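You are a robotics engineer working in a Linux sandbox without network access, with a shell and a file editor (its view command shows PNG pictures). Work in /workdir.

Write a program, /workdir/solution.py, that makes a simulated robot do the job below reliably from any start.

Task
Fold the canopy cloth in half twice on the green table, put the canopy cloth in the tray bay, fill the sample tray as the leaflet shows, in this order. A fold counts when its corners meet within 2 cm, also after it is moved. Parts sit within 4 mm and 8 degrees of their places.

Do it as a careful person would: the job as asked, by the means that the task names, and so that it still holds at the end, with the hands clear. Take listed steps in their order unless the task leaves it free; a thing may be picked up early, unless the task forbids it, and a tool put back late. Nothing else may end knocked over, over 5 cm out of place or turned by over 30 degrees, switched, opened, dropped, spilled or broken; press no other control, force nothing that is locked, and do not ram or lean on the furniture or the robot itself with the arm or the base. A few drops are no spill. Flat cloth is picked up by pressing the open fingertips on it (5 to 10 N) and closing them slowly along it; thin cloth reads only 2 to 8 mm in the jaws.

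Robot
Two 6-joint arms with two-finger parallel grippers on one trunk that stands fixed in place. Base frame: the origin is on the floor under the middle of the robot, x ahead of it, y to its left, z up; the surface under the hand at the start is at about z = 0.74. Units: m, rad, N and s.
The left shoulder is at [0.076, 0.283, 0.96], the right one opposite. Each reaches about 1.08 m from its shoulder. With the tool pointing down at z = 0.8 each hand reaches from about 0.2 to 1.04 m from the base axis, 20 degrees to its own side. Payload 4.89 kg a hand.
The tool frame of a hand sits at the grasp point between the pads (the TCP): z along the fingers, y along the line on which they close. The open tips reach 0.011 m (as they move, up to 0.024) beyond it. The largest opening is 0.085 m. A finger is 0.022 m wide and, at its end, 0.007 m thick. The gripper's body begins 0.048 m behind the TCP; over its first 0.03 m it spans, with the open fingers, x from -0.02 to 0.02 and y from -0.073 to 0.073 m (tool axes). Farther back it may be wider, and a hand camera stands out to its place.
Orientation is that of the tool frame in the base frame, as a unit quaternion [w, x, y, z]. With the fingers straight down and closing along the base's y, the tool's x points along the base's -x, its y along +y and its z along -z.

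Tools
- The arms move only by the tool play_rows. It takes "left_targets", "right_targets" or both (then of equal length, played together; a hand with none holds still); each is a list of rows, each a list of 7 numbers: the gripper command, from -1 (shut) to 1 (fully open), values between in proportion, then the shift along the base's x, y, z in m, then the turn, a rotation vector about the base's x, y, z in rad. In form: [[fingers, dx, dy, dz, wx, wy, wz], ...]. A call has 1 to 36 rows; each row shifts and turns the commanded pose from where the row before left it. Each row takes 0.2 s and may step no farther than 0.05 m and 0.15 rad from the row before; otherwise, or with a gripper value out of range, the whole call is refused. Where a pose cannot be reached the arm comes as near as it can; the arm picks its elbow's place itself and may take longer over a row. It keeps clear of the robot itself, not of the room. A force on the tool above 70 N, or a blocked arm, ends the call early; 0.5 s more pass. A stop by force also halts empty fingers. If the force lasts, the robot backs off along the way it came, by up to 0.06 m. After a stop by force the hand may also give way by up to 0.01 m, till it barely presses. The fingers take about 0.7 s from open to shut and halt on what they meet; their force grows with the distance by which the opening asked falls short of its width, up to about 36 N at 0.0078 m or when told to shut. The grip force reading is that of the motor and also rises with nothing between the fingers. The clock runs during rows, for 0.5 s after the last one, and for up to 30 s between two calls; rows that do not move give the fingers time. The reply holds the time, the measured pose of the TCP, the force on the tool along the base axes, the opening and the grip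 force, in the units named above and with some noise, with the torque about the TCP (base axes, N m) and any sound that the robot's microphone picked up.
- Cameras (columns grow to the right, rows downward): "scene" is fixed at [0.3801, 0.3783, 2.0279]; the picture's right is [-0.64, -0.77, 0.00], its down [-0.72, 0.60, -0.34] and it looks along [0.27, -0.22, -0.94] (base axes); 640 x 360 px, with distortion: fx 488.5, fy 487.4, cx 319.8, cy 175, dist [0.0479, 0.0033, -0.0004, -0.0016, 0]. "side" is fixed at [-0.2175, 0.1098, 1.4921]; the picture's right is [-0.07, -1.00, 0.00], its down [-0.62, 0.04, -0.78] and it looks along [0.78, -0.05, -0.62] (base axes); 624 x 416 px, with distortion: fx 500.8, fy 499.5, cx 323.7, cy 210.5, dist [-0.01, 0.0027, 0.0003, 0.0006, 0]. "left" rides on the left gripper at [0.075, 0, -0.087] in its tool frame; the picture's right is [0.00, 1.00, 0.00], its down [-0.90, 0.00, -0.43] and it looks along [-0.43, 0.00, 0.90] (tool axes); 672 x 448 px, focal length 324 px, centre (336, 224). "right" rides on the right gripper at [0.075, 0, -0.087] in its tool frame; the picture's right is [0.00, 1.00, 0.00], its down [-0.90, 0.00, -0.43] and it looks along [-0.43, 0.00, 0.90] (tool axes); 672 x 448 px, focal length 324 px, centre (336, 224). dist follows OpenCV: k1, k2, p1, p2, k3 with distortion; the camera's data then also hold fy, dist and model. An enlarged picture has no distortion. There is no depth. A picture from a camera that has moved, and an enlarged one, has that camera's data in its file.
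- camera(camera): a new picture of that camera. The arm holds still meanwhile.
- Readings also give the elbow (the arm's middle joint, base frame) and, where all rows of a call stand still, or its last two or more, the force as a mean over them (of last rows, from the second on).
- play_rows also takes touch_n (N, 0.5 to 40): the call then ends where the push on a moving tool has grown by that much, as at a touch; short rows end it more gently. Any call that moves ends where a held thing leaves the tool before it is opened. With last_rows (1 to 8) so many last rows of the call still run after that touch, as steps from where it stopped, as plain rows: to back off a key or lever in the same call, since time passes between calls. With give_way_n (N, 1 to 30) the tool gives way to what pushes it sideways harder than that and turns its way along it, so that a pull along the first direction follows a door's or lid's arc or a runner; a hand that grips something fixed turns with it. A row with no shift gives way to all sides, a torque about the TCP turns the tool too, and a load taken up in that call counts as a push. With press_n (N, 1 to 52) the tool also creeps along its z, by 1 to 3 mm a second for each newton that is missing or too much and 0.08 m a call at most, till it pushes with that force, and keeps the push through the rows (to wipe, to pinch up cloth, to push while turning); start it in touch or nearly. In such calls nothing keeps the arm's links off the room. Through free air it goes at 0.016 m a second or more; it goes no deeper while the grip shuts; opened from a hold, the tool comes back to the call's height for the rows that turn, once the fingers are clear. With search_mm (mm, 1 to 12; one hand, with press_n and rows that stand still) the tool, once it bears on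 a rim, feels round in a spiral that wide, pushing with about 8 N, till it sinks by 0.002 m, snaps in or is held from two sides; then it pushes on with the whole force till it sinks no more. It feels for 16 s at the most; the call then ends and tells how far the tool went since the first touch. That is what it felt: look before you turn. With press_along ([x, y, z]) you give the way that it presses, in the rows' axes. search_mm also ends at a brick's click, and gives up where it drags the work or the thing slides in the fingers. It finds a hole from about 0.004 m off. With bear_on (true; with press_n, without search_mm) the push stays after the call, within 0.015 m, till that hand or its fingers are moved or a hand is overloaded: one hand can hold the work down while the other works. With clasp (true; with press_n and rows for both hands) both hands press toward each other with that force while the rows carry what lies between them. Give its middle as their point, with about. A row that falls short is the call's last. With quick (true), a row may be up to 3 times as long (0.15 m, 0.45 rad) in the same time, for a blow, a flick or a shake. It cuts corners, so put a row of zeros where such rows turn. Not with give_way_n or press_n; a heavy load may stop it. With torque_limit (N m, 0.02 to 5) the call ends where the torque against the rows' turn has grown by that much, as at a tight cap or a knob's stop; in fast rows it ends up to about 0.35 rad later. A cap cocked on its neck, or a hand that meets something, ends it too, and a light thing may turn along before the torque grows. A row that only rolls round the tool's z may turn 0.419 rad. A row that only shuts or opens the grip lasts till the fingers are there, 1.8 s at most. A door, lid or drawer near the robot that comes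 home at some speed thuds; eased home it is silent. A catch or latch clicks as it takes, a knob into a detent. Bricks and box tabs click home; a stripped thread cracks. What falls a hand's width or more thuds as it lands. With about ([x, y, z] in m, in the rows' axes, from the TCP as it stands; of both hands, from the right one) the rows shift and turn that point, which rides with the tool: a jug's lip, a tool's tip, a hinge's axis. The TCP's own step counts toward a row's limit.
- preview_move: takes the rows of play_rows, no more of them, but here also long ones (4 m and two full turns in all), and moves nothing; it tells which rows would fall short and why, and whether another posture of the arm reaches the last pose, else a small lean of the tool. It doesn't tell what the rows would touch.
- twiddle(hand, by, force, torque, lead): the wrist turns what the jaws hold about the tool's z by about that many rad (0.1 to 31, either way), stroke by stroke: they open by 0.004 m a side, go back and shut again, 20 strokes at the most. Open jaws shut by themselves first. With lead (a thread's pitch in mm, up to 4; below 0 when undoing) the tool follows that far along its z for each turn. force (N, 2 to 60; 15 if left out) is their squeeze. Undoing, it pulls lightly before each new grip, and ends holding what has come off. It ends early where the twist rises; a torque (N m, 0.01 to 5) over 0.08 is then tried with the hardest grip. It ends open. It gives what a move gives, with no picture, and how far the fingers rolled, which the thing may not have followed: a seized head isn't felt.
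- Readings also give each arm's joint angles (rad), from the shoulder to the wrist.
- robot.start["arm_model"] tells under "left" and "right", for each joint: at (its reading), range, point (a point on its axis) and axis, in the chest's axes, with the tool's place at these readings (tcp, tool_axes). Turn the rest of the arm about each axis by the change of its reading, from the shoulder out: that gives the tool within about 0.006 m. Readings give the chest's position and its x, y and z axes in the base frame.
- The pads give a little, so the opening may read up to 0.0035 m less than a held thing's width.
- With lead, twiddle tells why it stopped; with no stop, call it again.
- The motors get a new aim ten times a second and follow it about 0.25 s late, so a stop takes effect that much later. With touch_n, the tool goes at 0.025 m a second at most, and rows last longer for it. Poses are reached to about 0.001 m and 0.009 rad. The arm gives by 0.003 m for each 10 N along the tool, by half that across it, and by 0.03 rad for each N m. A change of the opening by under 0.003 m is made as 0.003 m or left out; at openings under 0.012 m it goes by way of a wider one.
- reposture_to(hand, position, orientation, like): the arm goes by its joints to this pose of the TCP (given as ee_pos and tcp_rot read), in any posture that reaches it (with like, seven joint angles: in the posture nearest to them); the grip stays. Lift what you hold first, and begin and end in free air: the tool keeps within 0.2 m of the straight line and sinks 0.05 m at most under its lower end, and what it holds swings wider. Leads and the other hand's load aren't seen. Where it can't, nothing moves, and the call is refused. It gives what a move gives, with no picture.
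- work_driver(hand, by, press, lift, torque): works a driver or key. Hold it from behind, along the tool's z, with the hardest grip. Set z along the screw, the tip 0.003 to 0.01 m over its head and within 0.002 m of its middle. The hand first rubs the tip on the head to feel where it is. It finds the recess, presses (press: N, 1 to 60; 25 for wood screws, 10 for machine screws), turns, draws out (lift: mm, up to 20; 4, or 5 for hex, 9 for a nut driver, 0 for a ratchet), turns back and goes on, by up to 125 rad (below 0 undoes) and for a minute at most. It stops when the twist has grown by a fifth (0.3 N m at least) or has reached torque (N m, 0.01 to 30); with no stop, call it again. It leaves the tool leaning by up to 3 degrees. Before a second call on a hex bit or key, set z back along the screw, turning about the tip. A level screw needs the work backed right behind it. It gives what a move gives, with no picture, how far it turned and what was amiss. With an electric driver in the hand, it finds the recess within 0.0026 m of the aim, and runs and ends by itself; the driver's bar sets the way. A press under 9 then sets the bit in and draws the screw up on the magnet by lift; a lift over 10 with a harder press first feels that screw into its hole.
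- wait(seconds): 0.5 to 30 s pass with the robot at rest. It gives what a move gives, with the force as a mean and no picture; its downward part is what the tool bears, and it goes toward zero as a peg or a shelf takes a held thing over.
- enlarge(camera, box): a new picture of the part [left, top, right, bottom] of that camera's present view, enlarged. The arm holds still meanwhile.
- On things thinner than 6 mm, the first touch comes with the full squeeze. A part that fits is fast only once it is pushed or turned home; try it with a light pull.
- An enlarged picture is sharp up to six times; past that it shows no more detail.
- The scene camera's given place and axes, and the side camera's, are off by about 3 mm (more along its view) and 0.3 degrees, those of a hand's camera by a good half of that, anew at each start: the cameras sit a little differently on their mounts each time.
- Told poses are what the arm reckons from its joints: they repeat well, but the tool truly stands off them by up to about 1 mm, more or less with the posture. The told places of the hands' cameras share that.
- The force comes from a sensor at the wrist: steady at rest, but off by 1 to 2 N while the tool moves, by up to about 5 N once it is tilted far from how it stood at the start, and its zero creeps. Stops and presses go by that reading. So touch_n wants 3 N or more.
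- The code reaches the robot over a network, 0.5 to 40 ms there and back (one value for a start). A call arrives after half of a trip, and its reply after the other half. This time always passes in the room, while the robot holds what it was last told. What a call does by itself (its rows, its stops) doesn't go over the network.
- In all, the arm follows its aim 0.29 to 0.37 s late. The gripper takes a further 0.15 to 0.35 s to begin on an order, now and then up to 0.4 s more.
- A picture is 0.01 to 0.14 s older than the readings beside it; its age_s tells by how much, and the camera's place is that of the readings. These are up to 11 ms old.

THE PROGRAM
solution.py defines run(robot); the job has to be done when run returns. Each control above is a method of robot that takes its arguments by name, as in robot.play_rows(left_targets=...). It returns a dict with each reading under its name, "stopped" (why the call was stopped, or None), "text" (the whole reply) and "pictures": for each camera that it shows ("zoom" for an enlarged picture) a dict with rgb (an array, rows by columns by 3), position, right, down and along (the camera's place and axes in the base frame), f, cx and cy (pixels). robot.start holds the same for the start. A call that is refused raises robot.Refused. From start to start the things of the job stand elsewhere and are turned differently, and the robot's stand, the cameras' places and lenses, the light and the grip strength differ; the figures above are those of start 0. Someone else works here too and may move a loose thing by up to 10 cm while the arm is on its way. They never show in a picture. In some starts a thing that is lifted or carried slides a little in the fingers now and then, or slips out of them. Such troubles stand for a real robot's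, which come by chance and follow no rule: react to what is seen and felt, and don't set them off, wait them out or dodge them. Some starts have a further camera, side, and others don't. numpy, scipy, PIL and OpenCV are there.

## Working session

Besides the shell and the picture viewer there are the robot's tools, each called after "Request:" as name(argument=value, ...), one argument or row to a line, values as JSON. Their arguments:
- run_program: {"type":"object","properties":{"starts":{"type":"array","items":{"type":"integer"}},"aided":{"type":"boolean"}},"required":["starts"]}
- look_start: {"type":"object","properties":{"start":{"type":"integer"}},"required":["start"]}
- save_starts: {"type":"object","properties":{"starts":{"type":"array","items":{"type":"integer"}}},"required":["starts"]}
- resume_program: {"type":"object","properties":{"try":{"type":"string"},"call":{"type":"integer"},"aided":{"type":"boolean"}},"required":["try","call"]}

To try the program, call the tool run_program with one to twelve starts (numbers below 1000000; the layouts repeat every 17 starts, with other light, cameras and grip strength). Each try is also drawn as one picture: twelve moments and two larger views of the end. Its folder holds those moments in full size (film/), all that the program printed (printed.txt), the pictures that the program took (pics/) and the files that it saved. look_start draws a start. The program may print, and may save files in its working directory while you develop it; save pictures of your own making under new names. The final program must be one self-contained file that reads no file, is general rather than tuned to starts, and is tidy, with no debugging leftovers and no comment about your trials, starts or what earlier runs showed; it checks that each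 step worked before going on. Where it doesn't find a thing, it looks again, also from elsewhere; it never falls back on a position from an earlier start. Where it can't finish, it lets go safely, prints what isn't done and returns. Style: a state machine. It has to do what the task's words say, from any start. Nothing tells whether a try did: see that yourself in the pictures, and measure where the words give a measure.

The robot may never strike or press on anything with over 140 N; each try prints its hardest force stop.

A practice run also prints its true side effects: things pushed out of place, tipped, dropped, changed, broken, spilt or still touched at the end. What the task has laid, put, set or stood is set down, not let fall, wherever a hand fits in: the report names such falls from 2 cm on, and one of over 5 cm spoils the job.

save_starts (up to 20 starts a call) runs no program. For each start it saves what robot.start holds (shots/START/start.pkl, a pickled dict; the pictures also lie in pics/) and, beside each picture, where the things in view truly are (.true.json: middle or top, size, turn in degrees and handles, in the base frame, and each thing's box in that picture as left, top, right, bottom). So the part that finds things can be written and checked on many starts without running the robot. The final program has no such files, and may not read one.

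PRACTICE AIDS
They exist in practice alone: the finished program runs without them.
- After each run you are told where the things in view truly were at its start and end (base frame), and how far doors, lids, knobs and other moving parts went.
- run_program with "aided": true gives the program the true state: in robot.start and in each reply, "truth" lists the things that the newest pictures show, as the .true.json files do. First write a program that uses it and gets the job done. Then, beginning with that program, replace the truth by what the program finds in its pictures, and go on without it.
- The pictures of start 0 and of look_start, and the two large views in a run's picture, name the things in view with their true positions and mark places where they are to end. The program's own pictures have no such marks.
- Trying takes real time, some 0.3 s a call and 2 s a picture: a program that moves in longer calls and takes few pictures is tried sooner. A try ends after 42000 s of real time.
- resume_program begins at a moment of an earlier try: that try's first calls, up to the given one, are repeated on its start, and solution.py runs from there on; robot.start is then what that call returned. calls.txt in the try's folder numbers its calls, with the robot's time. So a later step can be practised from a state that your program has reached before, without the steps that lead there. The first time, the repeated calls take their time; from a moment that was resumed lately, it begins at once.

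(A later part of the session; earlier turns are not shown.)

```bash
cd /workdir; cat src/a_base.py
```

```text
import collections
import copy

import cv2
import numpy as np
from scipy import ndimage, optimize
from scipy.spatial.transform import Rotation

HANDS = ("left", "right")
OUTWARD = {"left": -1.0, "right": 1.0}
UP = np.array([0.0, 0.0, 1.0])
FINGERS_DOWN = Rotation.from_quat([0, 1, 0, 0])
JAW_MAX = 0.085
LENS = np.array([0.075, 0.0, -0.087])
SIGHT = np.array([-0.18, 0.0, 0.984])


# ---------------------------------------------------------------- geometry

def norm(v):
    return float(np.linalg.norm(v))


def unit(v):
    v = np.asarray(v, float)
    return v / max(norm(v), 1e-9)


def wrap(angle, period=2 * np.pi):
    return (angle + period / 2) % period - period / 2


def heading(v):
    return float(np.arctan2(v[1], v[0]))


def toward(angle):
    return np.array([np.cos(angle), np.sin(angle)])


def left_of(v):
    return np.array([-v[1], v[0]])


def turned(v, angle):
    return np.asarray(v) @ np.array([toward(angle), left_of(toward(angle))])


def at(xy, z):
    return np.array([xy[0], xy[1], z], float)


class Frame:
    """A level frame, given by its origin and turn in the frame that it is based on."""

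    def __init__(self, origin, yaw):
        self.origin = np.array(origin, float)
        self.yaw = float(yaw)
        self.axes = Rotation.from_euler("z", yaw).as_matrix()

    def to_base(self, p):
        return self.origin + np.asarray(p) @ self.axes.T

    def from_base(self, p):
        return (np.asarray(p) - self.origin) @ self.axes

    def nudged(self, x, y, yaw, z=0.0):
        return Frame(self.origin + [x, y, z], self.yaw + yaw)


class Pose:
    """A tool pose: place, turn about the upright, and the lean of the fingers.

    With no lean the hand's camera sits opposite to toward(yaw) and the jaws
    close across it. The lean is a level vector: where the fingers point, in rad.
    """

    def __init__(self, p, yaw, lean=(0.0, 0.0)):
        self.p = np.array(p, float)
        self.yaw = float(yaw)
        self.lean = np.array(lean, float)
        tilt = Rotation.from_rotvec([self.lean[1], -self.lean[0], 0.0])
        self.rot = tilt * Rotation.from_rotvec(self.yaw * UP) * FINGERS_DOWN
        self.axes = self.rot.as_matrix()

    @staticmethod
    def of(p, rot):
        z = rot.apply(UP)
        lean = unit(z[:2]) * np.arccos(np.clip(-z[2], -1, 1))
        level = Rotation.from_rotvec([-lean[1], lean[0], 0.0]) * rot
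        return Pose(p, heading(level.apply([-1.0, 0, 0])), lean)

    def moved(self, shift):
        return Pose(self.p + shift, self.yaw, self.lean)

    def backed(self, distance):
        return self.moved(-distance * self.axes[:, 2])

    def placed(self, p):
        return Pose(p, self.yaw, self.lean)

    def blend(self, other, s):
        return Pose(self.p + s * (other.p - self.p), self.yaw + s * (other.yaw - self.yaw),
                    self.lean + s * (other.lean - self.lean))


class View:
    """A picture with its camera's data, in a given frame."""

    def __init__(self, picture, frame):
        self.rgb = np.asarray(picture["rgb"])
        self.height, self.width = self.rgb.shape[:2]
        self.eye = frame.from_base(picture["position"])
        axes = np.array([picture[k] for k in ("right", "down", "along")], float) @ frame.axes
        self.axes = Rotation.from_matrix(axes).as_matrix()
        self.focal = np.array([picture["f"], picture.get("fy", picture["f"])], float)
        self.centre = np.array([picture["cx"], picture["cy"]], float) - 0.5
        self.dist = np.array(picture.get("dist", np.zeros(5)), float)
        self.free = np.pad(np.ones((self.height - 4, self.width - 4), np.uint8), 2)

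    def remounted(self, error):
        """The same picture from a camera that is shifted and turned by error, in its own axes."""
        view = copy.copy(self)
        view.eye = self.eye + error[:3] @ self.axes
        view.axes = Rotation.from_rotvec(error[3:]).as_matrix() @ self.axes
        return view

    def _bend(self, n):
        k1, k2, p1, p2, k3 = self.dist[:5]
        x, y = n[..., 0], n[..., 1]
        r2 = np.minimum(x * x + y * y, 3.0)
        k = 1 + r2 * (k1 + r2 * (k2 + r2 * k3))
        return np.stack([x * k + 2 * p1 * x * y + p2 * (r2 + 2 * x * x),
                         y * k + p1 * (r2 + 2 * y * y) + 2 * p2 * x * y], -1)

    def pixel(self, points):
        c = (np.asarray(points, float) - self.eye) @ self.axes.T
        n = c[..., :2] / np.maximum(c[..., 2:], 1e-4)
        return (self._bend(n) if self.dist.any() else n) * self.focal + self.centre

    def ray(self, pixels):
        seen = (np.asarray(pixels, float) - self.centre) / self.focal
        n = seen
        if self.dist.any():
            for _ in range(6):
                n = n + seen - self._bend(n)
        return np.concatenate([n, np.ones_like(n[..., :1])], -1) @ self.axes

    def ground(self, pixels, z=0.0):
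        ray = self.ray(pixels)
        return self.eye + ray * ((z - self.eye[2]) / ray[..., 2:])

    def shows(self, points):
        uv = np.round(np.clip(self.pixel(points), 0, [self.width - 1, self.height - 1])).astype(int)
        return self.free[uv[..., 1], uv[..., 0]] > 0

    def hide(self, points):
        """Marks what lies behind the hull of these points as not seen."""
        points = points[(points - self.eye) @ self.axes[2] > 0.01]
        if len(points) > 2:
            hull = cv2.convexHull(np.clip(self.pixel(points), -9999, 9999).astype(np.int32))
            cv2.fillConvexPoly(self.free, hull, 0)
            cv2.polylines(self.free, [hull], True, 0, int(self.focal[0] / 30))

    def sample(self, points, image=None):
        """The picture's values at a 2-D array of points; 0 outside of it."""
        uv = np.clip(self.pixel(points), -9, 9999).astype(np.float32)
        return cv2.remap(self.rgb if image is None else image, uv[..., 0], uv[..., 1], cv2.INTER_LINEAR)


class Grid:
    """A raster over the table: columns along x, rows along y."""

    def __init__(self, low, high, step):
        self.low, self.step = np.array(low, float), step
        self.size = np.round((np.array(high) - self.low) / step).astype(int) + 1

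    def points(self, z=0.0):
        x, y = np.meshgrid(*(self.low[k] + self.step * np.arange(self.size[k]) for k in (0, 1)))
        return np.stack([x, y, np.full_like(x, z)], -1)

    def cell(self, xy):
        return (np.asarray(xy)[..., :2] - self.low) / self.step

    def place(self, cells):
        return self.low + self.step * np.asarray(cells)

    def read(self, image, xy):
        cells = self.cell(xy)
        return ndimage.map_coordinates(image, [cells[..., 1], cells[..., 0]], order=1, output=float)


class Block:
    """Something in the way: an upright prism over a rectangle with round corners."""

    def __init__(self, centre, size, top, yaw=0.0, radius=0.0):
        self.centre, self.half = np.array(centre[:2], float), np.array(size, float) / 2
        self.top, self.radius = top, radius
        self.axes = np.array([toward(yaw), left_of(toward(yaw))])

    def beside(self, points):
        out = np.abs((points[..., :2] - self.centre) @ self.axes.T) - self.half
        return np.linalg.norm(np.maximum(out, 0), axis=-1) + np.minimum(out.max(-1), 0) - self.radius

    def gap(self, points):
        beside, above = self.beside(points), points[..., 2] - self.top
        return np.hypot(np.maximum(beside, 0), np.maximum(above, 0)) + np.minimum(np.maximum(beside, above), 0)


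# ---------------------------------------------------------------- the robot

def finger_length(opening):
    """How far the fingertips reach beyond the TCP."""
    return float(np.interp(opening, [0, 0.045, 0.065, JAW_MAX], [0.0235, 0.0225, 0.019, 0.012]))


def hand_outline(opening):
    """Points on the outside of the fingers, and of the rest of the hand, in tool axes."""
    def skin(profile):
        rings = np.vstack([np.linspace(a, b, 5) for a, b in zip(profile, profile[1:])])
        return np.vstack([rings * [x, y, 1] for x in (-1, 0, 1) for y in (-1, 1)])

    half, tip = opening / 2, finger_length(opening)
    knuckle = 0.061 + 0.1 * opening, -0.061 - 0.29 * opening
    fingers = skin([(0.011, half, tip - 0.037), (0.011, half, tip), (0.011, half + 0.007, tip),
                    (0.008, half + 0.013, tip - 0.006), (0.008, half + 0.013, tip - 0.036)])
    body = skin([(0.014, half + 0.014, tip - 0.038), (0.014, half + 0.031, tip - 0.045),
                 (0.014, *knuckle), (0.037, 0.03, -0.1), (0.037, 0.03, -0.15)])
    palm = skin([(0.019, 0.0, -0.047), (0.019, 0.025, -0.047)])
    camera = [(x, y, z) for x, z in ((0.088, -0.082), (0.066, -0.092), (0.097, -0.103), (-0.052, -0.082))
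              for y in (-0.013, 0.013)]
    return fingers, np.vstack([body, palm, camera])


class Arm:
    """What one arm can reach, from the robot's own model of it."""

    THICK = 0.07

    def __init__(self, start, hand):
        model = start["arm_model"][hand]
        point = np.array(model["point"]) + start["chest position"]
        tcp = np.array(model["tcp"]) + start["chest position"]
        across = np.array(model["axis"][1])
        self.root = at(point[0], point[1][2])
        self.upper = norm(np.cross(point[3] - point[1], across))
        self.fore = norm(np.cross(point[4] - point[3], across))
        self.offset = float((point[5] - point[0]) @ across)
        self.wrist = float((point[6] - point[5]) @ np.cross(across, UP))
        self.tool = norm(np.cross(tcp - point[5], model["axis"][5]))

    def posture(self, p, axes):
        """The share of its length that the arm stretches, the wrist's roll, and points along the arm."""
        x, _, z = axes.T
        head = p - self.tool * z
        bearing = self.bearing(head)
        ahead = at(toward(bearing), 0)
        outward = unit(np.cross(z, np.cross(UP, ahead)))
        wrist = head - self.wrist * outward
        far, high = (wrist - self.root) @ ahead, wrist[2] - self.root[2]
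        span = np.hypot(far, high)
        rise = np.arctan2(high, far) + np.arccos(np.clip(
            (self.upper ** 2 + span ** 2 - self.fore ** 2) / (2 * self.upper * span), -1, 1))
        elbow = self.root + self.upper * (np.cos(rise) * ahead + np.sin(rise) * UP)
        end = self.root + far * ahead + high * UP
        spine = np.vstack([np.linspace(elbow, end, 6), (end + wrist) / 2, wrist, wrist - 0.03 * outward, head])
        roll = np.arctan2(np.cross(-x, outward) @ z, -x @ outward)
        return float(span / (self.upper + self.fore)), float(roll), spine

    def bearing(self, p):
        w = p - self.root
        return heading(w) - float(np.arcsin(np.clip(self.offset / max(norm(w[:2]), 1e-6), -1, 1)))


class Rig:
    """Moves and pictures, in the frame of the work place."""

    STRETCH = 0.978
    ROLL = 2.9

    def __init__(self, robot):
        self.robot = robot
        self.last = robot.start
        self.arms = {hand: Arm(robot.start, hand) for hand in HANDS}
        self.jaws = {hand: JAW_MAX for hand in HANDS}
        self.frame = Frame([0, 0, 0], 0)
        self.mounts = {hand: np.zeros(6) for hand in HANDS}
        self.blocks = {}

    def call(self, control, **arguments):
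        reply = getattr(self.robot, control)(**arguments)
        if "left_ee_pos" in reply:
            self.last = reply
        return reply

    def view(self, camera, box=None):
        """A new picture, or that part of it enlarged."""
        if box is None:
            picture = self.call("camera", camera=camera)["pictures"][camera]
        else:
            picture = self.call("enlarge", camera=camera, box=[int(round(v)) for v in box])["pictures"]["zoom"]
        view = View(picture, self.frame)
        if camera in HANDS:
            pose = self.pose(camera)
            fingers, body = hand_outline(self.width(camera))
            for part in (fingers, body[body[:, 0] < 0.02]):
                for side in (-1, 1):
                    view.hide(pose.p + part[part[:, 1] * side >= 0] @ pose.axes.T)
            view = view.remounted(self.mounts[camera])
        return view

    def wait(self, seconds):
        self.call("wait", seconds=seconds)

    def width(self, hand):
        return self.last[hand + "_width"]

    def force(self, hand):
        return np.array(self.last[hand + "_contact_force"]) @ self.frame.axes

    def pose(self, hand):
        w, x, y, z = self.last[hand + "_tcp_rot"]
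        rot = Rotation.from_euler("z", -self.frame.yaw) * Rotation.from_quat([x, y, z, w])
        return Pose.of(self.frame.from_base(self.last[hand + "_ee_pos"]), rot)

    def tip(self, hand):
        pose = self.pose(hand)
        return pose.p + finger_length(self.width(hand)) * pose.axes[:, 2]

    def posture(self, hand, pose):
        stretch, roll, spine = self.arms[hand].posture(self.frame.to_base(pose.p), self.frame.axes @ pose.axes)
        return stretch, roll, self.frame.from_base(spine)

    def bearing(self, hand, p):
        """The yaw at which the hand at p has its camera toward the arm."""
        return self.arms[hand].bearing(self.frame.to_base(p)) - self.frame.yaw

    def reaches(self, hand, pose):
        stretch, roll, _ = self.posture(hand, pose)
        return stretch <= self.STRETCH and abs(roll) <= self.ROLL

    def room(self, hand, pose, opening=0.0, without=()):
        """The least gap between the hand or its arm and the known things; fingers may touch the table."""
        fingers, body = (pose.p + points @ pose.axes.T for points in hand_outline(opening))
        spine = self.posture(hand, pose)[2]
        gaps = [1.0]
        for name, block in self.blocks.items():
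            if name not in without:
                gaps += [block.gap(body).min(), block.gap(spine).min() - Arm.THICK]
                if name != "table":
                    gaps.append(block.gap(fingers).min())
        return float(min(gaps))

    def apart(self, poses):
        """The least distance between the middle lines of the two arms at these poses."""
        left, right = (self.posture(hand, poses[hand])[2] for hand in HANDS)
        return float(np.linalg.norm(left[:, None] - right, axis=-1).min())

    def tipped(self, hand, tip, yaw, lean=(0.0, 0.0), way=None, opening=0.0, most=1.1):
        """The pose with the fingertips at tip that leans no farther along way than the reach needs, or None."""
        way = toward(self.bearing(hand, tip)) if way is None else way
        for more in np.arange(0.0, most, 0.04):
            pose = Pose(tip, yaw, np.asarray(lean) + more * way)
            pose = pose.moved(-finger_length(opening) * pose.axes[:, 2])
            if self.reaches(hand, pose):
                return pose
        return None

    def facing(self, hand, target, distance, yaw=None):
        """The steepest pose from which the hand's camera has the target in the free part of its picture."""
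        way = self.bearing(hand, target)
        for lean in np.arange(0.0, 1.1, 0.05):
            pose = Pose(target, way if yaw is None else yaw, lean * toward(way))
            pose = pose.moved(-pose.axes @ (LENS + distance * SIGHT))
            if self.reaches(hand, pose):
                break
        return pose

    def _unwound(self, hand, pose):
        bearing = self.bearing(hand, pose.p)
        return Pose(pose.p, bearing + wrap(pose.yaw - bearing), pose.lean)

    def move(self, paths, speed=0.22, turn=0.7, jaws=None, **options):
        """Takes each hand through its list of poses, both in step; True unless it was stopped."""
        for hand, opening in (jaws or {}).items():
            self.jaws[hand] = opening
        paths = {hand: [self._unwound(hand, pose) for pose in [self.pose(hand)] + list(path)]
                 for hand, path in paths.items()}
        legs = len(next(iter(paths.values()))) - 1
        spans = [max(max(norm(p[k + 1].p - p[k].p) / speed,
                         (abs(p[k + 1].yaw - p[k].yaw) + norm(p[k + 1].lean - p[k].lean)) / turn, 1e-6)
                     for p in paths.values()) for k in range(legs)]
        ends = np.concatenate([[0], np.cumsum(spans)])
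        count = int(np.ceil(ends[-1] / 0.2))
        pace = np.ones(count) if count < 3 else np.array([0.35, 0.75] + [1.0] * (count - 2) + [0.7, 0.3])
        marks = np.interp(np.cumsum(pace) / pace.sum() * ends[-1], ends, np.arange(legs + 1))
        rows = {}
        for hand, path in paths.items():
            poses = [path[0]]
            for mark in marks:
                k = min(int(mark), legs - 1)
                poses.append(path[k].blend(path[k + 1], mark - k))
            rows[hand] = [self.row(hand, b.p - a.p, (b.rot * a.rot.inv()).as_rotvec())
                          for a, b in zip(poses, poses[1:])]
        return self.play(rows, **options)

    def go(self, hand, *poses, jaws=None, **options):
        return self.move({hand: poses}, jaws=None if jaws is None else {hand: jaws}, **options)

    def rest(self, hand):
        """A pose in which the hand is out of the other's way."""
        root = self.frame.from_base(self.arms[hand].root)[:2]
        p = at(root + 0.48 * unit([0.6 * OUTWARD[hand], -0.15] - root), 0.3)
        return self.tipped(hand, p, self.bearing(hand, p))

    def make_way(self, hand, pose, jaws=None):
        """Takes the hand to a pose in free air, and the other hand to its rest."""
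        other = HANDS[hand == "left"]
        paths = {hand: [pose]}
        if norm(self.pose(other).p - self.rest(other).p) > 0.02:
            paths[other] = [self.rest(other)]
            if norm((self.pose(other).p - pose.p)[:2]) < 0.25:
                self.move({other: paths.pop(other)})
        return self.move(paths, jaws=None if jaws is None else {hand: jaws})

    def row(self, hand, shift=(0, 0, 0), spin=(0, 0, 0), jaws=None):
        opening = self.jaws[hand] if jaws is None else jaws
        command = np.clip(2 * opening / JAW_MAX - 1, -1, 1)
        return [float(v) for v in (command, *self.frame.axes @ shift, *self.frame.axes @ spin)]

    def play(self, rows, **options):
        count = len(next(iter(rows.values())))
        for first in range(0, count, 36):
            part = {hand + "_targets": r[first:first + 36] for hand, r in rows.items()}
            if self.call("play_rows", **part, **options)["stopped"]:
                return False
        return True

    def set_jaws(self, jaws):
        self.jaws.update(jaws)
        self.play({hand: [self.row(hand)] for hand in jaws})
```

```bash
cd /workdir; cat src/d_cloth.py
```

```text
# ---------------------------------------------------------------- handling the cloth

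PINCH = 0.036
DOWN = [0.0, 0.0, -1.0]


class Grip:
    """A hand's pose on the cloth, which finger stays still (+1, -1 or 0 for neither) and its yaw for laying."""

    def __init__(self, pose, steady=0.0, lay_yaw=None):
        self.pose, self.steady, self.lay_yaw = pose, steady, lay_yaw


class ClothHands:
    """The ways in which the hands take, move and lay the cloth."""

    def __init__(self, rig, tray):
        self.rig, self.tray = rig, tray

    def right_edge(self):
        """How far toward the tray the cloth is laid."""
        return min(self.tray.place([-TRAY[0] / 2, y])[0] for y in (-TRAY[1] / 2, TRAY[1] / 2)) - 0.03

    def level(self, hand, xy, yaw, opening=PINCH, shift=0.0, splay=0.0):
        """The pose with both fingertips down at xy, from which the hand can shift along its jaws, or None."""
        rig = self.rig
        way = toward(yaw) * np.sign(np.cos(yaw - rig.bearing(hand, at(xy, 0))))
        lean = splay * toward(yaw)
        for spot in (xy + shift * left_of(toward(yaw)), xy):
            pose = rig.tipped(hand, at(spot, 0.004), yaw, lean, way, opening, most=0.85 - norm(lean))
            if pose is None:
                return None
            lean = pose.lean
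        pose = pose.moved(at(unit(lean) * min(norm(lean), 0.3) * 0.012, 0.009 * np.sin(norm(lean)) - 0.004))
        return pose if rig.room(hand, pose, opening) > 0.002 else None

    def hover(self, hand, pose, height):
        """The pose over the given one, leaning more if the reach asks for it."""
        tip = pose.p + finger_length(0.0) * pose.axes[:, 2] + height * UP
        return self.rig.tipped(hand, tip, pose.yaw, pose.lean) or pose.backed(height)

    def touch_down(self, poses):
        """Lowers each hand from just over its pose till it touches."""
        for hand, pose in poses.items():
            self.rig.go(hand, pose.moved(-0.008 * UP), touch_n=4)

    def work_jaws(self, grips, start, end, force):
        """Shuts or opens the fingers slowly while they press on the cloth."""
        rig = self.rig
        openings = [start, *np.linspace(start, end, 1 + round(abs(end - start) / 0.0065)), end, end]
        for hand, grip in grips.items():
            steady = grip.steady * left_of(toward(rig.pose(hand).yaw))
            rig.play({hand: [rig.row(hand, at(steady * (before - after) / 2, 0), jaws=after)
                             for before, after in zip(openings, openings[1:])]}, press_n=force, press_along=DOWN)
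            rig.jaws[hand] = end

    def approach(self, grips, opening=PINCH):
        self.rig.move({hand: [self.hover(hand, grip.pose, 0.14)] for hand, grip in grips.items()},
                      jaws={hand: opening for hand in grips})

    def come_down(self, poses):
        self.rig.move({hand: [pose.moved(0.04 * UP), pose.moved(0.014 * UP)] for hand, pose in poses.items()})
        self.touch_down(poses)

    def hold_down(self, hand):
        self.rig.play({hand: [self.rig.row(hand)] * 3}, press_n=8, press_along=DOWN, bear_on=True)

    def pinch(self, grips, force=7):
        """Pinches the cloth up from over it and lifts it a little; unless all hands hold it, they let go again."""
        rig = self.rig
        self.come_down({hand: grip.pose for hand, grip in grips.items()})
        self.work_jaws(grips, rig.jaws[next(iter(grips))], 0.0, force)
        rig.move({hand: [rig.pose(hand).moved(0.02 * UP)] for hand in grips}, speed=0.1)
        held = self.holding(grips)
        if len(held) < len(grips):
            self.unpinch(held)
            self.leave(grips)
        return len(held) == len(grips)

    def holding(self, grips):
        return {hand: grip for hand, grip in grips.items() if self.rig.width(hand) > 0.0006}

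    def unpinch(self, grips):
        """Sets the pinched cloth down and smooths each pinch out again, while the other hand holds it."""
        rig = self.rig
        for hand in grips:
            self.touch_down({hand: rig.pose(hand).moved(-rig.tip(hand)[2] * UP)})
        for hand, grip in grips.items():
            self.work_jaws({hand: grip}, 0.0, PINCH + 0.01, 4)
            outward = -grip.steady * left_of(toward(rig.pose(hand).yaw))
            if len(grips) > 1 and outward[0] * OUTWARD[hand] > 0.9:
                rig.go(hand, rig.pose(hand).moved(at(0.032 * outward, 0)), speed=0.04, press_n=3, press_along=DOWN)
                if hand == "left":
                    self.hold_down(hand)

    def leave(self, hands):
        rig = self.rig
        if any(rig.jaws[hand] < 0.018 for hand in hands):
            rig.set_jaws({hand: max(rig.jaws[hand], PINCH) for hand in hands})
        rig.move({hand: [self.hover(hand, rig.pose(hand), height) for height in (0.03, 0.12)] for hand in hands})

    def slide(self, hand, sheet, opening, track):
        """Presses the open fingertips on the cloth's middle and takes it along a track of (xy, turn), if it can."""
        rig = self.rig
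        track = [(sheet.middle, 0.0)] + track
        yaws = rig.bearing(hand, at(track[-1][0], 0)) - track[-1][1] / 2 + np.radians(np.arange(-75, 76, 15))

        def footing(k):
            soles = sheet.middle + np.outer([-1, 1], left_of(toward(yaws[k]))) * (opening / 2 + 0.003)
            return min(sheet.grid.read(sheet.depth, soles).min(), 0.025) - 0.001 * abs(k - 5)

        for k in sorted(range(len(yaws)), key=footing, reverse=True):
            poses = [self.level(hand, xy, yaws[k] + turn, opening) for xy, turn in track]
            if all(poses):
                break
        else:
            return False
        rig.go(hand, self.hover(hand, poses[0], 0.1), poses[0].moved(0.03 * UP), jaws=opening)
        rig.go(hand, poses[0].moved(-0.008 * UP), touch_n=3)
        lift = (rig.pose(hand).p - poses[0].p)[2]
        rig.go(hand, *[pose.moved(lift * UP) for pose in poses[1:]], speed=0.07, turn=0.6, press_n=3, press_along=DOWN)
        rig.go(hand, self.hover(hand, rig.pose(hand), 0.1))
        return True

    def iron(self, corner, along, aside):
        """One hand holds an edge down while the other strokes it out to its corner, if they can."""
        rig = self.rig
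        holder, stroker = HANDS if along @ [1.0, 0.3] < 0 else HANDS[::-1]
        poses = []
        for hand, distance in ((holder, 0.245), (stroker, 0.085), (stroker, -0.004)):
            tip = at(corner + distance * along + 0.014 * aside, 0.003)
            pose = rig.tipped(hand, tip, rig.bearing(hand, tip), (-0.2 * OUTWARD[hand], 0.0), most=0.7)
            if pose is None or rig.room(hand, pose) < 0.002:
                return False
            poses.append(pose)
        hold, first, last = poses
        if rig.apart({holder: hold, stroker: first}) < 0.13:
            return False
        lowest = max(first, last, key=lambda pose: norm(pose.lean))
        first, last = (lowest.placed(at(pose.p, lowest.p[2])) for pose in (first, last))
        self.approach({holder: Grip(hold), stroker: Grip(first)}, 0.0)
        self.come_down({holder: hold, stroker: first})
        self.hold_down(holder)
        rig.go(stroker, last.placed(at(last.p, rig.pose(stroker).p[2])), speed=0.05, press_n=3, press_along=DOWN)
        rig.move({hand: [self.hover(hand, rig.pose(hand), height) for height in (0.03, 0.1)] for hand in HANDS})
        return True


class Spreader(ClothHands):
    """Opens the cloth out: both hands take the two likeliest corners, draw it taut and lay it."""

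    FAR_EDGE = -0.03
    YAWS = ((90, 270), (135,), (180,))

    def __init__(self, rig, tray):
        super().__init__(rig, tray)
        self.known = []
        self.taken = []
        self.laid = False
        self.slid = None
        self.slides = 0
        self.misses = 0

    def advance(self, sheet):
        """One step toward a flat cloth; gives the place where the cloth then lies."""
        self._recall(sheet)
        pairs = self._pairs(sheet)
        for merit, a, b in pairs:
            if merit < pairs[0][0] - (0.15, 0.5, 9.0)[min(self.slides, 2)]:
                break
            grips = self._grips(sheet, a, b)
            if grips:
                return self._take(grips, dict(zip(HANDS, (a, b))))
        if pairs and self.slides < 2 and self._arrange(sheet, *pairs[0][1:]):
            return self.rig.tip("left")[:2]
        for tip in sorted(sheet.tips(), key=lambda t: -self._worth(t) - 3 * norm(t.xy - sheet.middle)):
            grip = self._grip("left", sheet, tip, 0.0)
            if grip:
                return self._take({"left": grip}, {"left": tip})
        return None

    def _recall(self, sheet):
        """Brings what is known of the corners up to date: what trails behind a lay is nearly always one."""
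        if self.slid:
            follow = self.slid[0].carried_to(sheet, self.slid[1])
            self.known = [(follow(xy), value) for xy, value in self.known]
            self.taken = [follow(xy) for xy in self.taken]
        if self.laid:
            free = [tip.xy for tip in sheet.tips() if all(norm(tip.xy - xy) > 0.09 for xy in self.taken)]
            if free:
                tail = max(free, key=lambda xy: min(norm(xy - held) for held in self.taken))
                depth = self.FAR_EDGE - tail[1]
                self.known += [(xy, 0.85 if xy is tail else 0.3 + 0.45 * ((self.FAR_EDGE - xy[1]) / depth) ** 4)
                               for xy in free if xy is tail or xy[1] < self.FAR_EDGE - 0.6 * depth]
        self.slid, self.laid = None, False

    def _worth(self, tip):
        """How likely the tip is one of the cloth's own corners."""
        near = [(norm(xy - tip.xy), value) for xy, value in self.known if norm(xy - tip.xy) < 0.045]
        prior = min(near)[1] if near else np.interp(tip.angle, [0.9, 1.7, 2.3], [0.4, 0.15, 0.0])
        return float(max(prior, np.interp(tip.likeness, [0.4, 0.8], [0, 1]))) + 0.15 * tip.likeness

    def _pairs(self, sheet):
        """(merit, left tip, right tip), the best first."""
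        found = []
        tips = sheet.tips()
        for a in tips:
            for b in tips:
                line = b.xy - a.xy
                if norm(line) < 0.13 or unit(left_of(line)) @ (sheet.middle - a.xy) > 0.015:
                    continue
                merit = self._worth(a) + self._worth(b) + 3 * min(norm(line), 0.26) - 0.06 * abs(heading(line))
                merit -= 0.7 * (norm(line) > 0.305)
                if self.taken and all(min(norm(tip.xy - xy) for xy in self.taken) < 0.05 for tip in (a, b)):
                    merit -= 0.1 if sheet.area > 0.8 * SIDE ** 2 else 0.9
                found.append((merit, a, b))
        return sorted(found, key=lambda pair: -pair[0])

    def _lay_spot(self, hand, yaw):
        """Where the hand lays its corner down when it stands at this yaw."""
        slant = abs(np.sin(yaw))
        x = self.right_edge() - np.interp(slant, [0.0, 0.7, 1.0], [0.013, 0.035, 0.07])
        y = self.FAR_EDGE - np.interp(slant, [0.0, 0.7, 1.0], [0.032, 0.028, 0.012])
        return np.array([x - 0.19 * (hand == "left"), y])

    def _lay_yaws(self, hand):
        """Jaws along the held edge leave it smoothest; they turn from there only as the reach asks for it."""
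        for yaws in self.YAWS:
            good = [yaw for yaw in np.radians(yaws) if self.level(hand, self._lay_spot(hand, yaw), yaw)]
            if good:
                return good
        return []

    def _grip(self, hand, sheet, tip, slant):
        """The pinch nearest to the tip that has both fingertips on the cloth, or None."""
        spots = Grid(tip.xy - 0.06, tip.xy + 0.06, 0.002).points()[..., :2].reshape(-1, 2)
        turn = slant + wrap(heading(tip.inward) - heading([-OUTWARD[hand], -1.0]) - slant)
        options = []
        for lay_yaw in self._lay_yaws(hand):
            for skew in np.radians([0, -15, 15, -30, 30, -45, 45]):
                yaw = lay_yaw + turn + skew
                soles = turned([(u, side * (PINCH / 2 + v)) for u in (-0.006, 0.006) for v in (0.0015, 0.0055)
                                for side in (-1, 1)], yaw)
                good = spots[sheet.grid.read(sheet.depth, spots[:, None] + soles).min(1) >= 0.0035 + 0.004 * self.misses]
                roll = wrap(lay_yaw - self.rig.bearing(hand, at(self._lay_spot(hand, lay_yaw), 0))) + turn + skew
                if len(good) and abs(roll) < Rig.ROLL:
                    xy = good[np.linalg.norm(good - tip.xy, axis=1).argmin()]
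                    cost = norm(xy - tip.xy) + 0.02 * abs(skew) * tip.likeness + 0.002 * abs(roll)
                    options.append((cost, xy, yaw, lay_yaw))
        for _, xy, yaw, lay_yaw in sorted(options, key=lambda option: option[0]):
            steady = np.sign((xy - tip.xy) @ left_of(toward(yaw)))
            pose = self.level(hand, xy, yaw, shift=steady * PINCH / 2)
            if pose and xy[1] > FRONT + 0.02:
                return Grip(pose, steady, lay_yaw)
        return None

    def _grips(self, sheet, a, b):
        slant = heading(b.xy - a.xy)
        if abs(slant) > 1.1:
            return None
        grips = {hand: self._grip(hand, sheet, tip, slant) for hand, tip in zip(HANDS, (a, b))}
        return grips if all(grips.values()) else None

    def _arrange(self, sheet, a, b):
        """Slides the cloth so that these tips lie where the hands can take them."""
        outline, edge = sheet.outline[::5] - sheet.middle, self.right_edge()

        def excess(turn):
            return turned(outline, turn)[:, 0].max() - turned(b.xy - sheet.middle, turn)[0]

        square = -heading(b.xy - a.xy)
        turn = min(square - np.radians([0, 15, 30]), key=lambda t: excess(t) + 0.03 * abs(t - square))
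        ends = turned([a.xy - sheet.middle, b.xy - sheet.middle], turn)
        goal = np.array([edge - min(max(excess(turn) - 0.02, 0), 0.02) - ends[1, 0],
                         min(self.FAR_EDGE - ends[:, 1].max(), -0.1)])
        track = []
        for share in np.linspace(0, 1, 9)[1:]:
            xy = sheet.middle + min(2 * share, 1) * (goal - sheet.middle)
            if share < 1:
                xy -= np.maximum(xy + turned(outline, share * turn).max(0) - [edge + 0.02, 0.07], 0)
            track.append((xy, share * (turn + np.clip(0.3 * turn, -0.4, 0.4) * sheet.area / SIDE ** 2)))
        if not self.slide("left", sheet, 0.075, track):
            return False
        self.slid, self.slides = (sheet, turn), self.slides + 1
        return True

    def _carry(self, grips, span, way, **options):
        """Takes the hands, span apart, along a way of (y from where they lay the cloth, z); gives those that hold."""
        rig = self.rig
        spots = {hand: self._lay_spot(hand, grip.lay_yaw) for hand, grip in grips.items()}
        if len(grips) > 1:
            spots["left"][0] = spots["right"][0] - span
        paths = {}
        for hand, grip in grips.items():
            end = self.level(hand, spots[hand] + [0.0, way[-1][0]], grip.lay_yaw, shift=-grip.steady * 0.056)
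            leans = [end.lean if end and z < 0.038 else (0.0, 0.0) for _, z in way]
            paths[hand] = [rig.tipped(hand, at(spots[hand] + [0.0, y], z), grip.lay_yaw, lean) or rig.pose(hand)
                           for (y, z), lean in zip(way, leans)]
        if not rig.move(paths, **options):
            rig.move({hand: path[-1:] for hand, path in paths.items()}, **options)
        return self.holding(grips)

    def _take(self, grips, tips):
        """Lifts the cloth by these tips, draws it taut and lays it out behind them."""
        rig = self.rig
        values = {hand: min(self._worth(tip), 1.0) for hand, tip in tips.items()}
        self.approach(grips)
        if not self.pinch(grips):
            self.misses = (self.misses + 1) % 3
            return np.mean([tip.xy for tip in tips.values()], 0) - [0.0, 0.08]
        span = max(norm(rig.tip("left") - rig.tip("right")) - 0.01, 0.13)
        rig.move({hand: [self.hover(hand, rig.pose(hand), 0.14)] for hand in grips})
        both = len(self._carry(grips, span, [(-0.12, 0.32), (-0.22, 0.32)])) > 1
        if both:
            rig.go("left", rig.pose("left").moved([span - 0.38, 0, 0]), touch_n=4)
            span = rig.tip("right")[0] - rig.tip("left")[0] - 0.003
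        short = both * float(np.interp(span, [0.26, 0.32], [0.0, 0.06]))
        if both and min(values.values()) > 0.5 and span < 0.275:
            way = [(-0.34, 0.31), (-0.335, 0.13), (-0.28, 0.06), (-0.15, 0.04)]
        else:
            way = [(-0.26, 0.29 - short), (-0.21, 0.22 - short), (-0.06 - short, 0.06)]
        held = self._carry(grips, span, way + [(0.008 - short, 0.036), (-short, 0.018)], speed=0.14)
        spots = {hand: rig.tip(hand)[:2] + [0.03 * OUTWARD[hand], 0.02] for hand in held}
        self.unpinch(held)
        self.leave(grips)
        self.slides, self.misses, self.laid = 0, 0, bool(held)
        self.known = [(xy, 0.9 * values[hand]) for hand, xy in spots.items()]
        self.taken = list(spots.values()) or [tip.xy for tip in tips.values()]
        return np.array([self.right_edge() - 0.15, -0.16])


class Folder(ClothHands):
    """Folds the cloth in half by lifting it at its middle line with both hands and laying it down on one side."""

    INSET = 0.016
    SPLAY = 0.24
    YAWS = {"left": 0.0, "right": np.pi}

    def grips(self, sheet, opening):
        """Pinches just inside the middles of the left and right edges, or None."""
        corners = sheet.corners()
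        middles = {"left": (corners[3] + corners[0]) / 2, "right": (corners[1] + corners[2]) / 2}
        line = middles["right"] - middles["left"]
        splay = self.SPLAY * (norm(line) < 0.2)
        poses = {hand: self.level(hand, xy - self.INSET * OUTWARD[hand] * unit(line), heading(line) + self.YAWS[hand],
                                  opening, splay=splay) for hand, xy in middles.items()}
        if abs(heading(line)) > 0.4 or not all(poses.values()):
            return None
        return {hand: Grip(pose) for hand, pose in poses.items()}

    def fold(self, sheet, opening, force):
        """False if the cloth was not lifted."""
        rig, grips = self.rig, self.grips(sheet, opening)
        width = sheet.sides()[[0, 2]].mean()
        right = self.right_edge() - self.INSET
        xs = {"left": right - width + 2 * self.INSET + 0.003, "right": right}
        paths = {hand: self._lay_poses(hand, x, self.SPLAY * (width < 0.2)) for hand, x in xs.items()}
        if not grips or not all(paths.values()):
            return False
        self.approach(grips, opening)
        for hand, grip in grips.items():
            view = rig.view(hand)
            if not sheet.unmoved(view):
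                return False
            grip.pose = self._centred(grip.pose, sheet, view)
        if not self.pinch(grips, force):
            return False
        rig.move({hand: [self.hover(hand, rig.pose(hand), 0.155), path[0]] for hand, path in paths.items()}, speed=0.12)
        rig.move({hand: path[1:-1] for hand, path in paths.items()}, speed=0.09)
        rig.set_jaws({hand: 0.025 for hand in grips})
        rig.move({hand: [path[-1], self.hover(hand, path[-1], 0.1)] for hand, path in paths.items()}, speed=0.12)
        return True

    def _lay_poses(self, hand, x, splay):
        """The hand's way along -y, tipping the ridge over as far as reach and room allow, or None."""
        rig, yaw = self.rig, self.YAWS[hand]
        way = [(-0.08, 0.17, 0.2), (-0.1, 0.135, 0.3), (-0.22, 0.03, 0.7), (-0.27, 0.008, 0.8), (-0.305, 0.04, 0.8)]
        for most in np.arange(0.8, 0.05, -0.05):
            poses = [rig.tipped(hand, [x, y, z], yaw, splay * toward(yaw) + [0.0, min(lean, most)], most=0.55)
                     for y, z, lean in way]
            if all(pose and rig.room(hand, pose, 0.025) > 0.002 for pose in poses):
                return poses
        return None

    def _centred(self, pose, sheet, view):
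        """The pose shifted along its jaws onto the cloth's middle line, which runs just beside a stripe."""
        way, spot = left_of(toward(pose.yaw)), (pose.p + finger_length(PINCH) * pose.axes[:, 2])[:2]
        beside = np.sign(sheet.stripe_offset(sheet.corners().mean(0), way, 0.05)) * np.ptp(STRIPE_INSETS) / 2
        shift = Sheet(view, spot, 0.1, self.tray).stripe_offset(spot + beside * way, way)
        return pose.moved(at(np.clip(shift, -0.01, 0.01) * way, 0))

    def swing(self, sheet, turn, goal):
        """Slides the folded cloth to where it has room, turns it there till it is square to the table, and on to goal."""
        corners = sheet.corners()
        turn -= heading(corners[1] + corners[2] - corners[0] - corners[3])
        off = sheet.middle - corners.mean(0)
        reach = np.linalg.norm(corners - sheet.middle, axis=1).max()
        pivot = np.array([min(goal[0], self.right_edge() + 0.02 - reach), max(goal[1], FRONT + reach)])
        track = [(pivot, share * turn) for share in np.linspace(0, 1, 5)] if abs(turn) > 0.4 else []
        return self.slide("left", sheet, 0.075, track + [(goal + turned(off, turn), turn)])


class Scooper(ClothHands):
    """Takes all layers of the folded cloth by an end that stands out over the table's front."""

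    OVERHANG = 0.022
    GAP = 0.003
    TO_CORNER = 0.025
    FLAT = 1.35

    @staticmethod
    def _resting(tip, yaw, lean, opening):
        """The pose with the jaws one over the other and the lower fingertip at tip."""
        pose = Pose(tip, yaw, lean)
        lower = pose.axes[:, 1] * -np.sign(pose.axes[2, 1])
        return pose.moved(-finger_length(opening) * pose.axes[:, 2] - opening / 2 * lower)

    def _work_upper_jaw(self, hand, tip, yaw, lean, openings):
        """Takes the jaws through these openings while the lower fingertip stays at tip."""
        rig = self.rig
        steps = [rig.pose(hand).p] + [self._resting(tip, yaw, lean, opening).p for opening in openings]
        rig.jaws[hand] = openings[-1]
        rig.play({hand: [rig.row(hand, b - a, jaws=opening) for a, b, opening in zip(steps, steps[1:], openings)]
                  + [rig.row(hand)] * 2})

    def scoop(self, hand, x, front, yaw):
        """Sweeps the drooping layers up with the lower finger and shuts the jaws; False if they hold nothing."""
        rig, y = self.rig, front - self.GAP
        way = [(0.07, 0.1, 0.8), (0.09, 0.0, 1.2), (0.06, -0.04, self.FLAT), (0.0, -0.04, self.FLAT),
               (0.0, -0.022, self.FLAT), (0.007, -0.003, self.FLAT), (0.0, -0.003, self.FLAT)]
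        poses = [self._resting([x, y - back, z], yaw, (0.0, lean), JAW_MAX) for back, z, lean in way]
        rig.make_way(hand, poses[0], JAW_MAX)
        rig.go(hand, *poses[1:3])
        rig.go(hand, poses[3], speed=0.08)
        rig.go(hand, *poses[4:], speed=0.03)
        self._work_upper_jaw(hand, [x, y - 0.001, -0.001], yaw, (0.0, self.FLAT), np.linspace(JAW_MAX, 0.0, 9)[1:])
        if rig.width(hand) > 0.001:
            return True
        rig.set_jaws({hand: JAW_MAX})
        rig.go(hand, *poses[1::-1])
        return False

    def let_go(self, hand):
        """Opens the jaws a little and draws the lower finger out from under the cloth."""
        rig = self.rig
        pose = rig.pose(hand)
        self._work_upper_jaw(hand, rig.tip(hand), pose.yaw, pose.lean, [0.008, 0.016])
        out = rig.pose(hand).moved(at(-0.03 * unit(pose.lean), 0.022))
        rig.go(hand, out, self.hover(hand, out, 0.08), speed=0.1)

    def fold(self, sheet, front, length):
        """Turns the strip's near half over onto its far half; False if it was not lifted."""
        rig, hand, yaw = self.rig, "left", np.pi
        corners = sheet.corners()
        x, far = corners[:, 0].mean() + self.TO_CORNER, corners[2:, 1].mean()
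        held = length - (far - front) - self.GAP
        if not self.scoop(hand, x, front, yaw):
            return False
        far, radius = -0.17, length / 2 - held
        hinge = far - length / 2

        def arc(angle, slack):
            tip = [x, hinge - (radius - slack) * np.cos(angle), (radius - slack) * np.sin(angle)]
            return self._resting(tip, yaw, (0.0, np.clip(np.pi / 2 - angle, -0.8, self.FLAT)), 0.0)

        rig.go(hand, arc(0.04, 0.0), speed=0.08)
        rig.go(hand, *[arc(angle, 0.004) for angle in np.radians([20, 45, 70, 90])], speed=0.1)
        end = self._resting([x, far - held, 0.011], yaw, (0.0, -0.8), 0.0)
        rig.go(hand, *[arc(angle, 0.007) for angle in np.radians([110, 130, 150])], speed=0.08)
        rig.go(hand, end, speed=0.06)
        self.let_go(hand)
        return True

    def carrier(self):
        """The hand that reaches the bay with the least stretch."""
        return min(HANDS, key=lambda hand: self.rig.posture(hand, Pose(self.tray.place(BAY, 0.1), 0.0, (0.0, 0.5)))[0])

    def _lay_poses(self, hand, yaw, x, near, length):
        """The way on which the hanging packet is laid with its held end at near, as flat as there is room for."""
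        rig, turn = self.rig, self.tray.frame.yaw
        for last in np.arange(0.9, 0.45, -0.05):
            way = [(0.115, length + 0.07, 0.5), (0.11, length + 0.005, 0.5), (0.04, 0.055, (0.5 + last) / 2), (0.0, 0.018, last)]
            poses = [rig.tipped(hand, self.tray.place([x, near + y], z), yaw + turn, turned([0.0, lean], turn))
                     for y, z, lean in way]
            if all(poses) and min(rig.room(hand, pose, 0.018, ["tray"]) for pose in poses) > 0.008:
                return poses
        return None

    def stow(self, sheet, front, depth):
        """Lays the packet in the bay; False if it was not lifted."""
        rig, hand, yaw = self.rig, self.carrier(), np.pi
        corners = sheet.corners()
        x, y = corners[:, 0].mean() - self.TO_CORNER, front - self.GAP
        held = depth - (corners[2:, 1].mean() - y)
        lift = [rig.tipped(hand, [x, y + on, z], yaw, (0.0, lean)) for on, z, lean in ((0.015, 0.05, 1.2), (0.08, 0.19, 0.5))]
        lay = self._lay_poses(hand, yaw, BAY[0] - self.TO_CORNER, BAY[1] - depth / 2 + held + 0.005, depth - held)
        if not lay or not all(lift) or not self.scoop(hand, x, front, yaw):
            return False
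        if rig.go(hand, *lift, lay[0], speed=0.12) and rig.go(hand, *lay[1:], speed=0.06):
            self.let_go(hand)
        else:
            self.leave([hand])
        return True

    def pat(self, spot):
        """Presses the packet in the bay flat at one place."""
        rig, hand = self.rig, self.carrier()
        pose = rig.tipped(hand, at(spot, FLOOR + 0.004), self.tray.frame.yaw + np.pi / 2)
        rig.go(hand, self.hover(hand, pose, 0.06), pose.moved(0.02 * UP), jaws=0.0)
        rig.go(hand, pose.moved(-0.004 * UP), touch_n=5)
        rig.go(hand, self.hover(hand, pose, 0.06))
```

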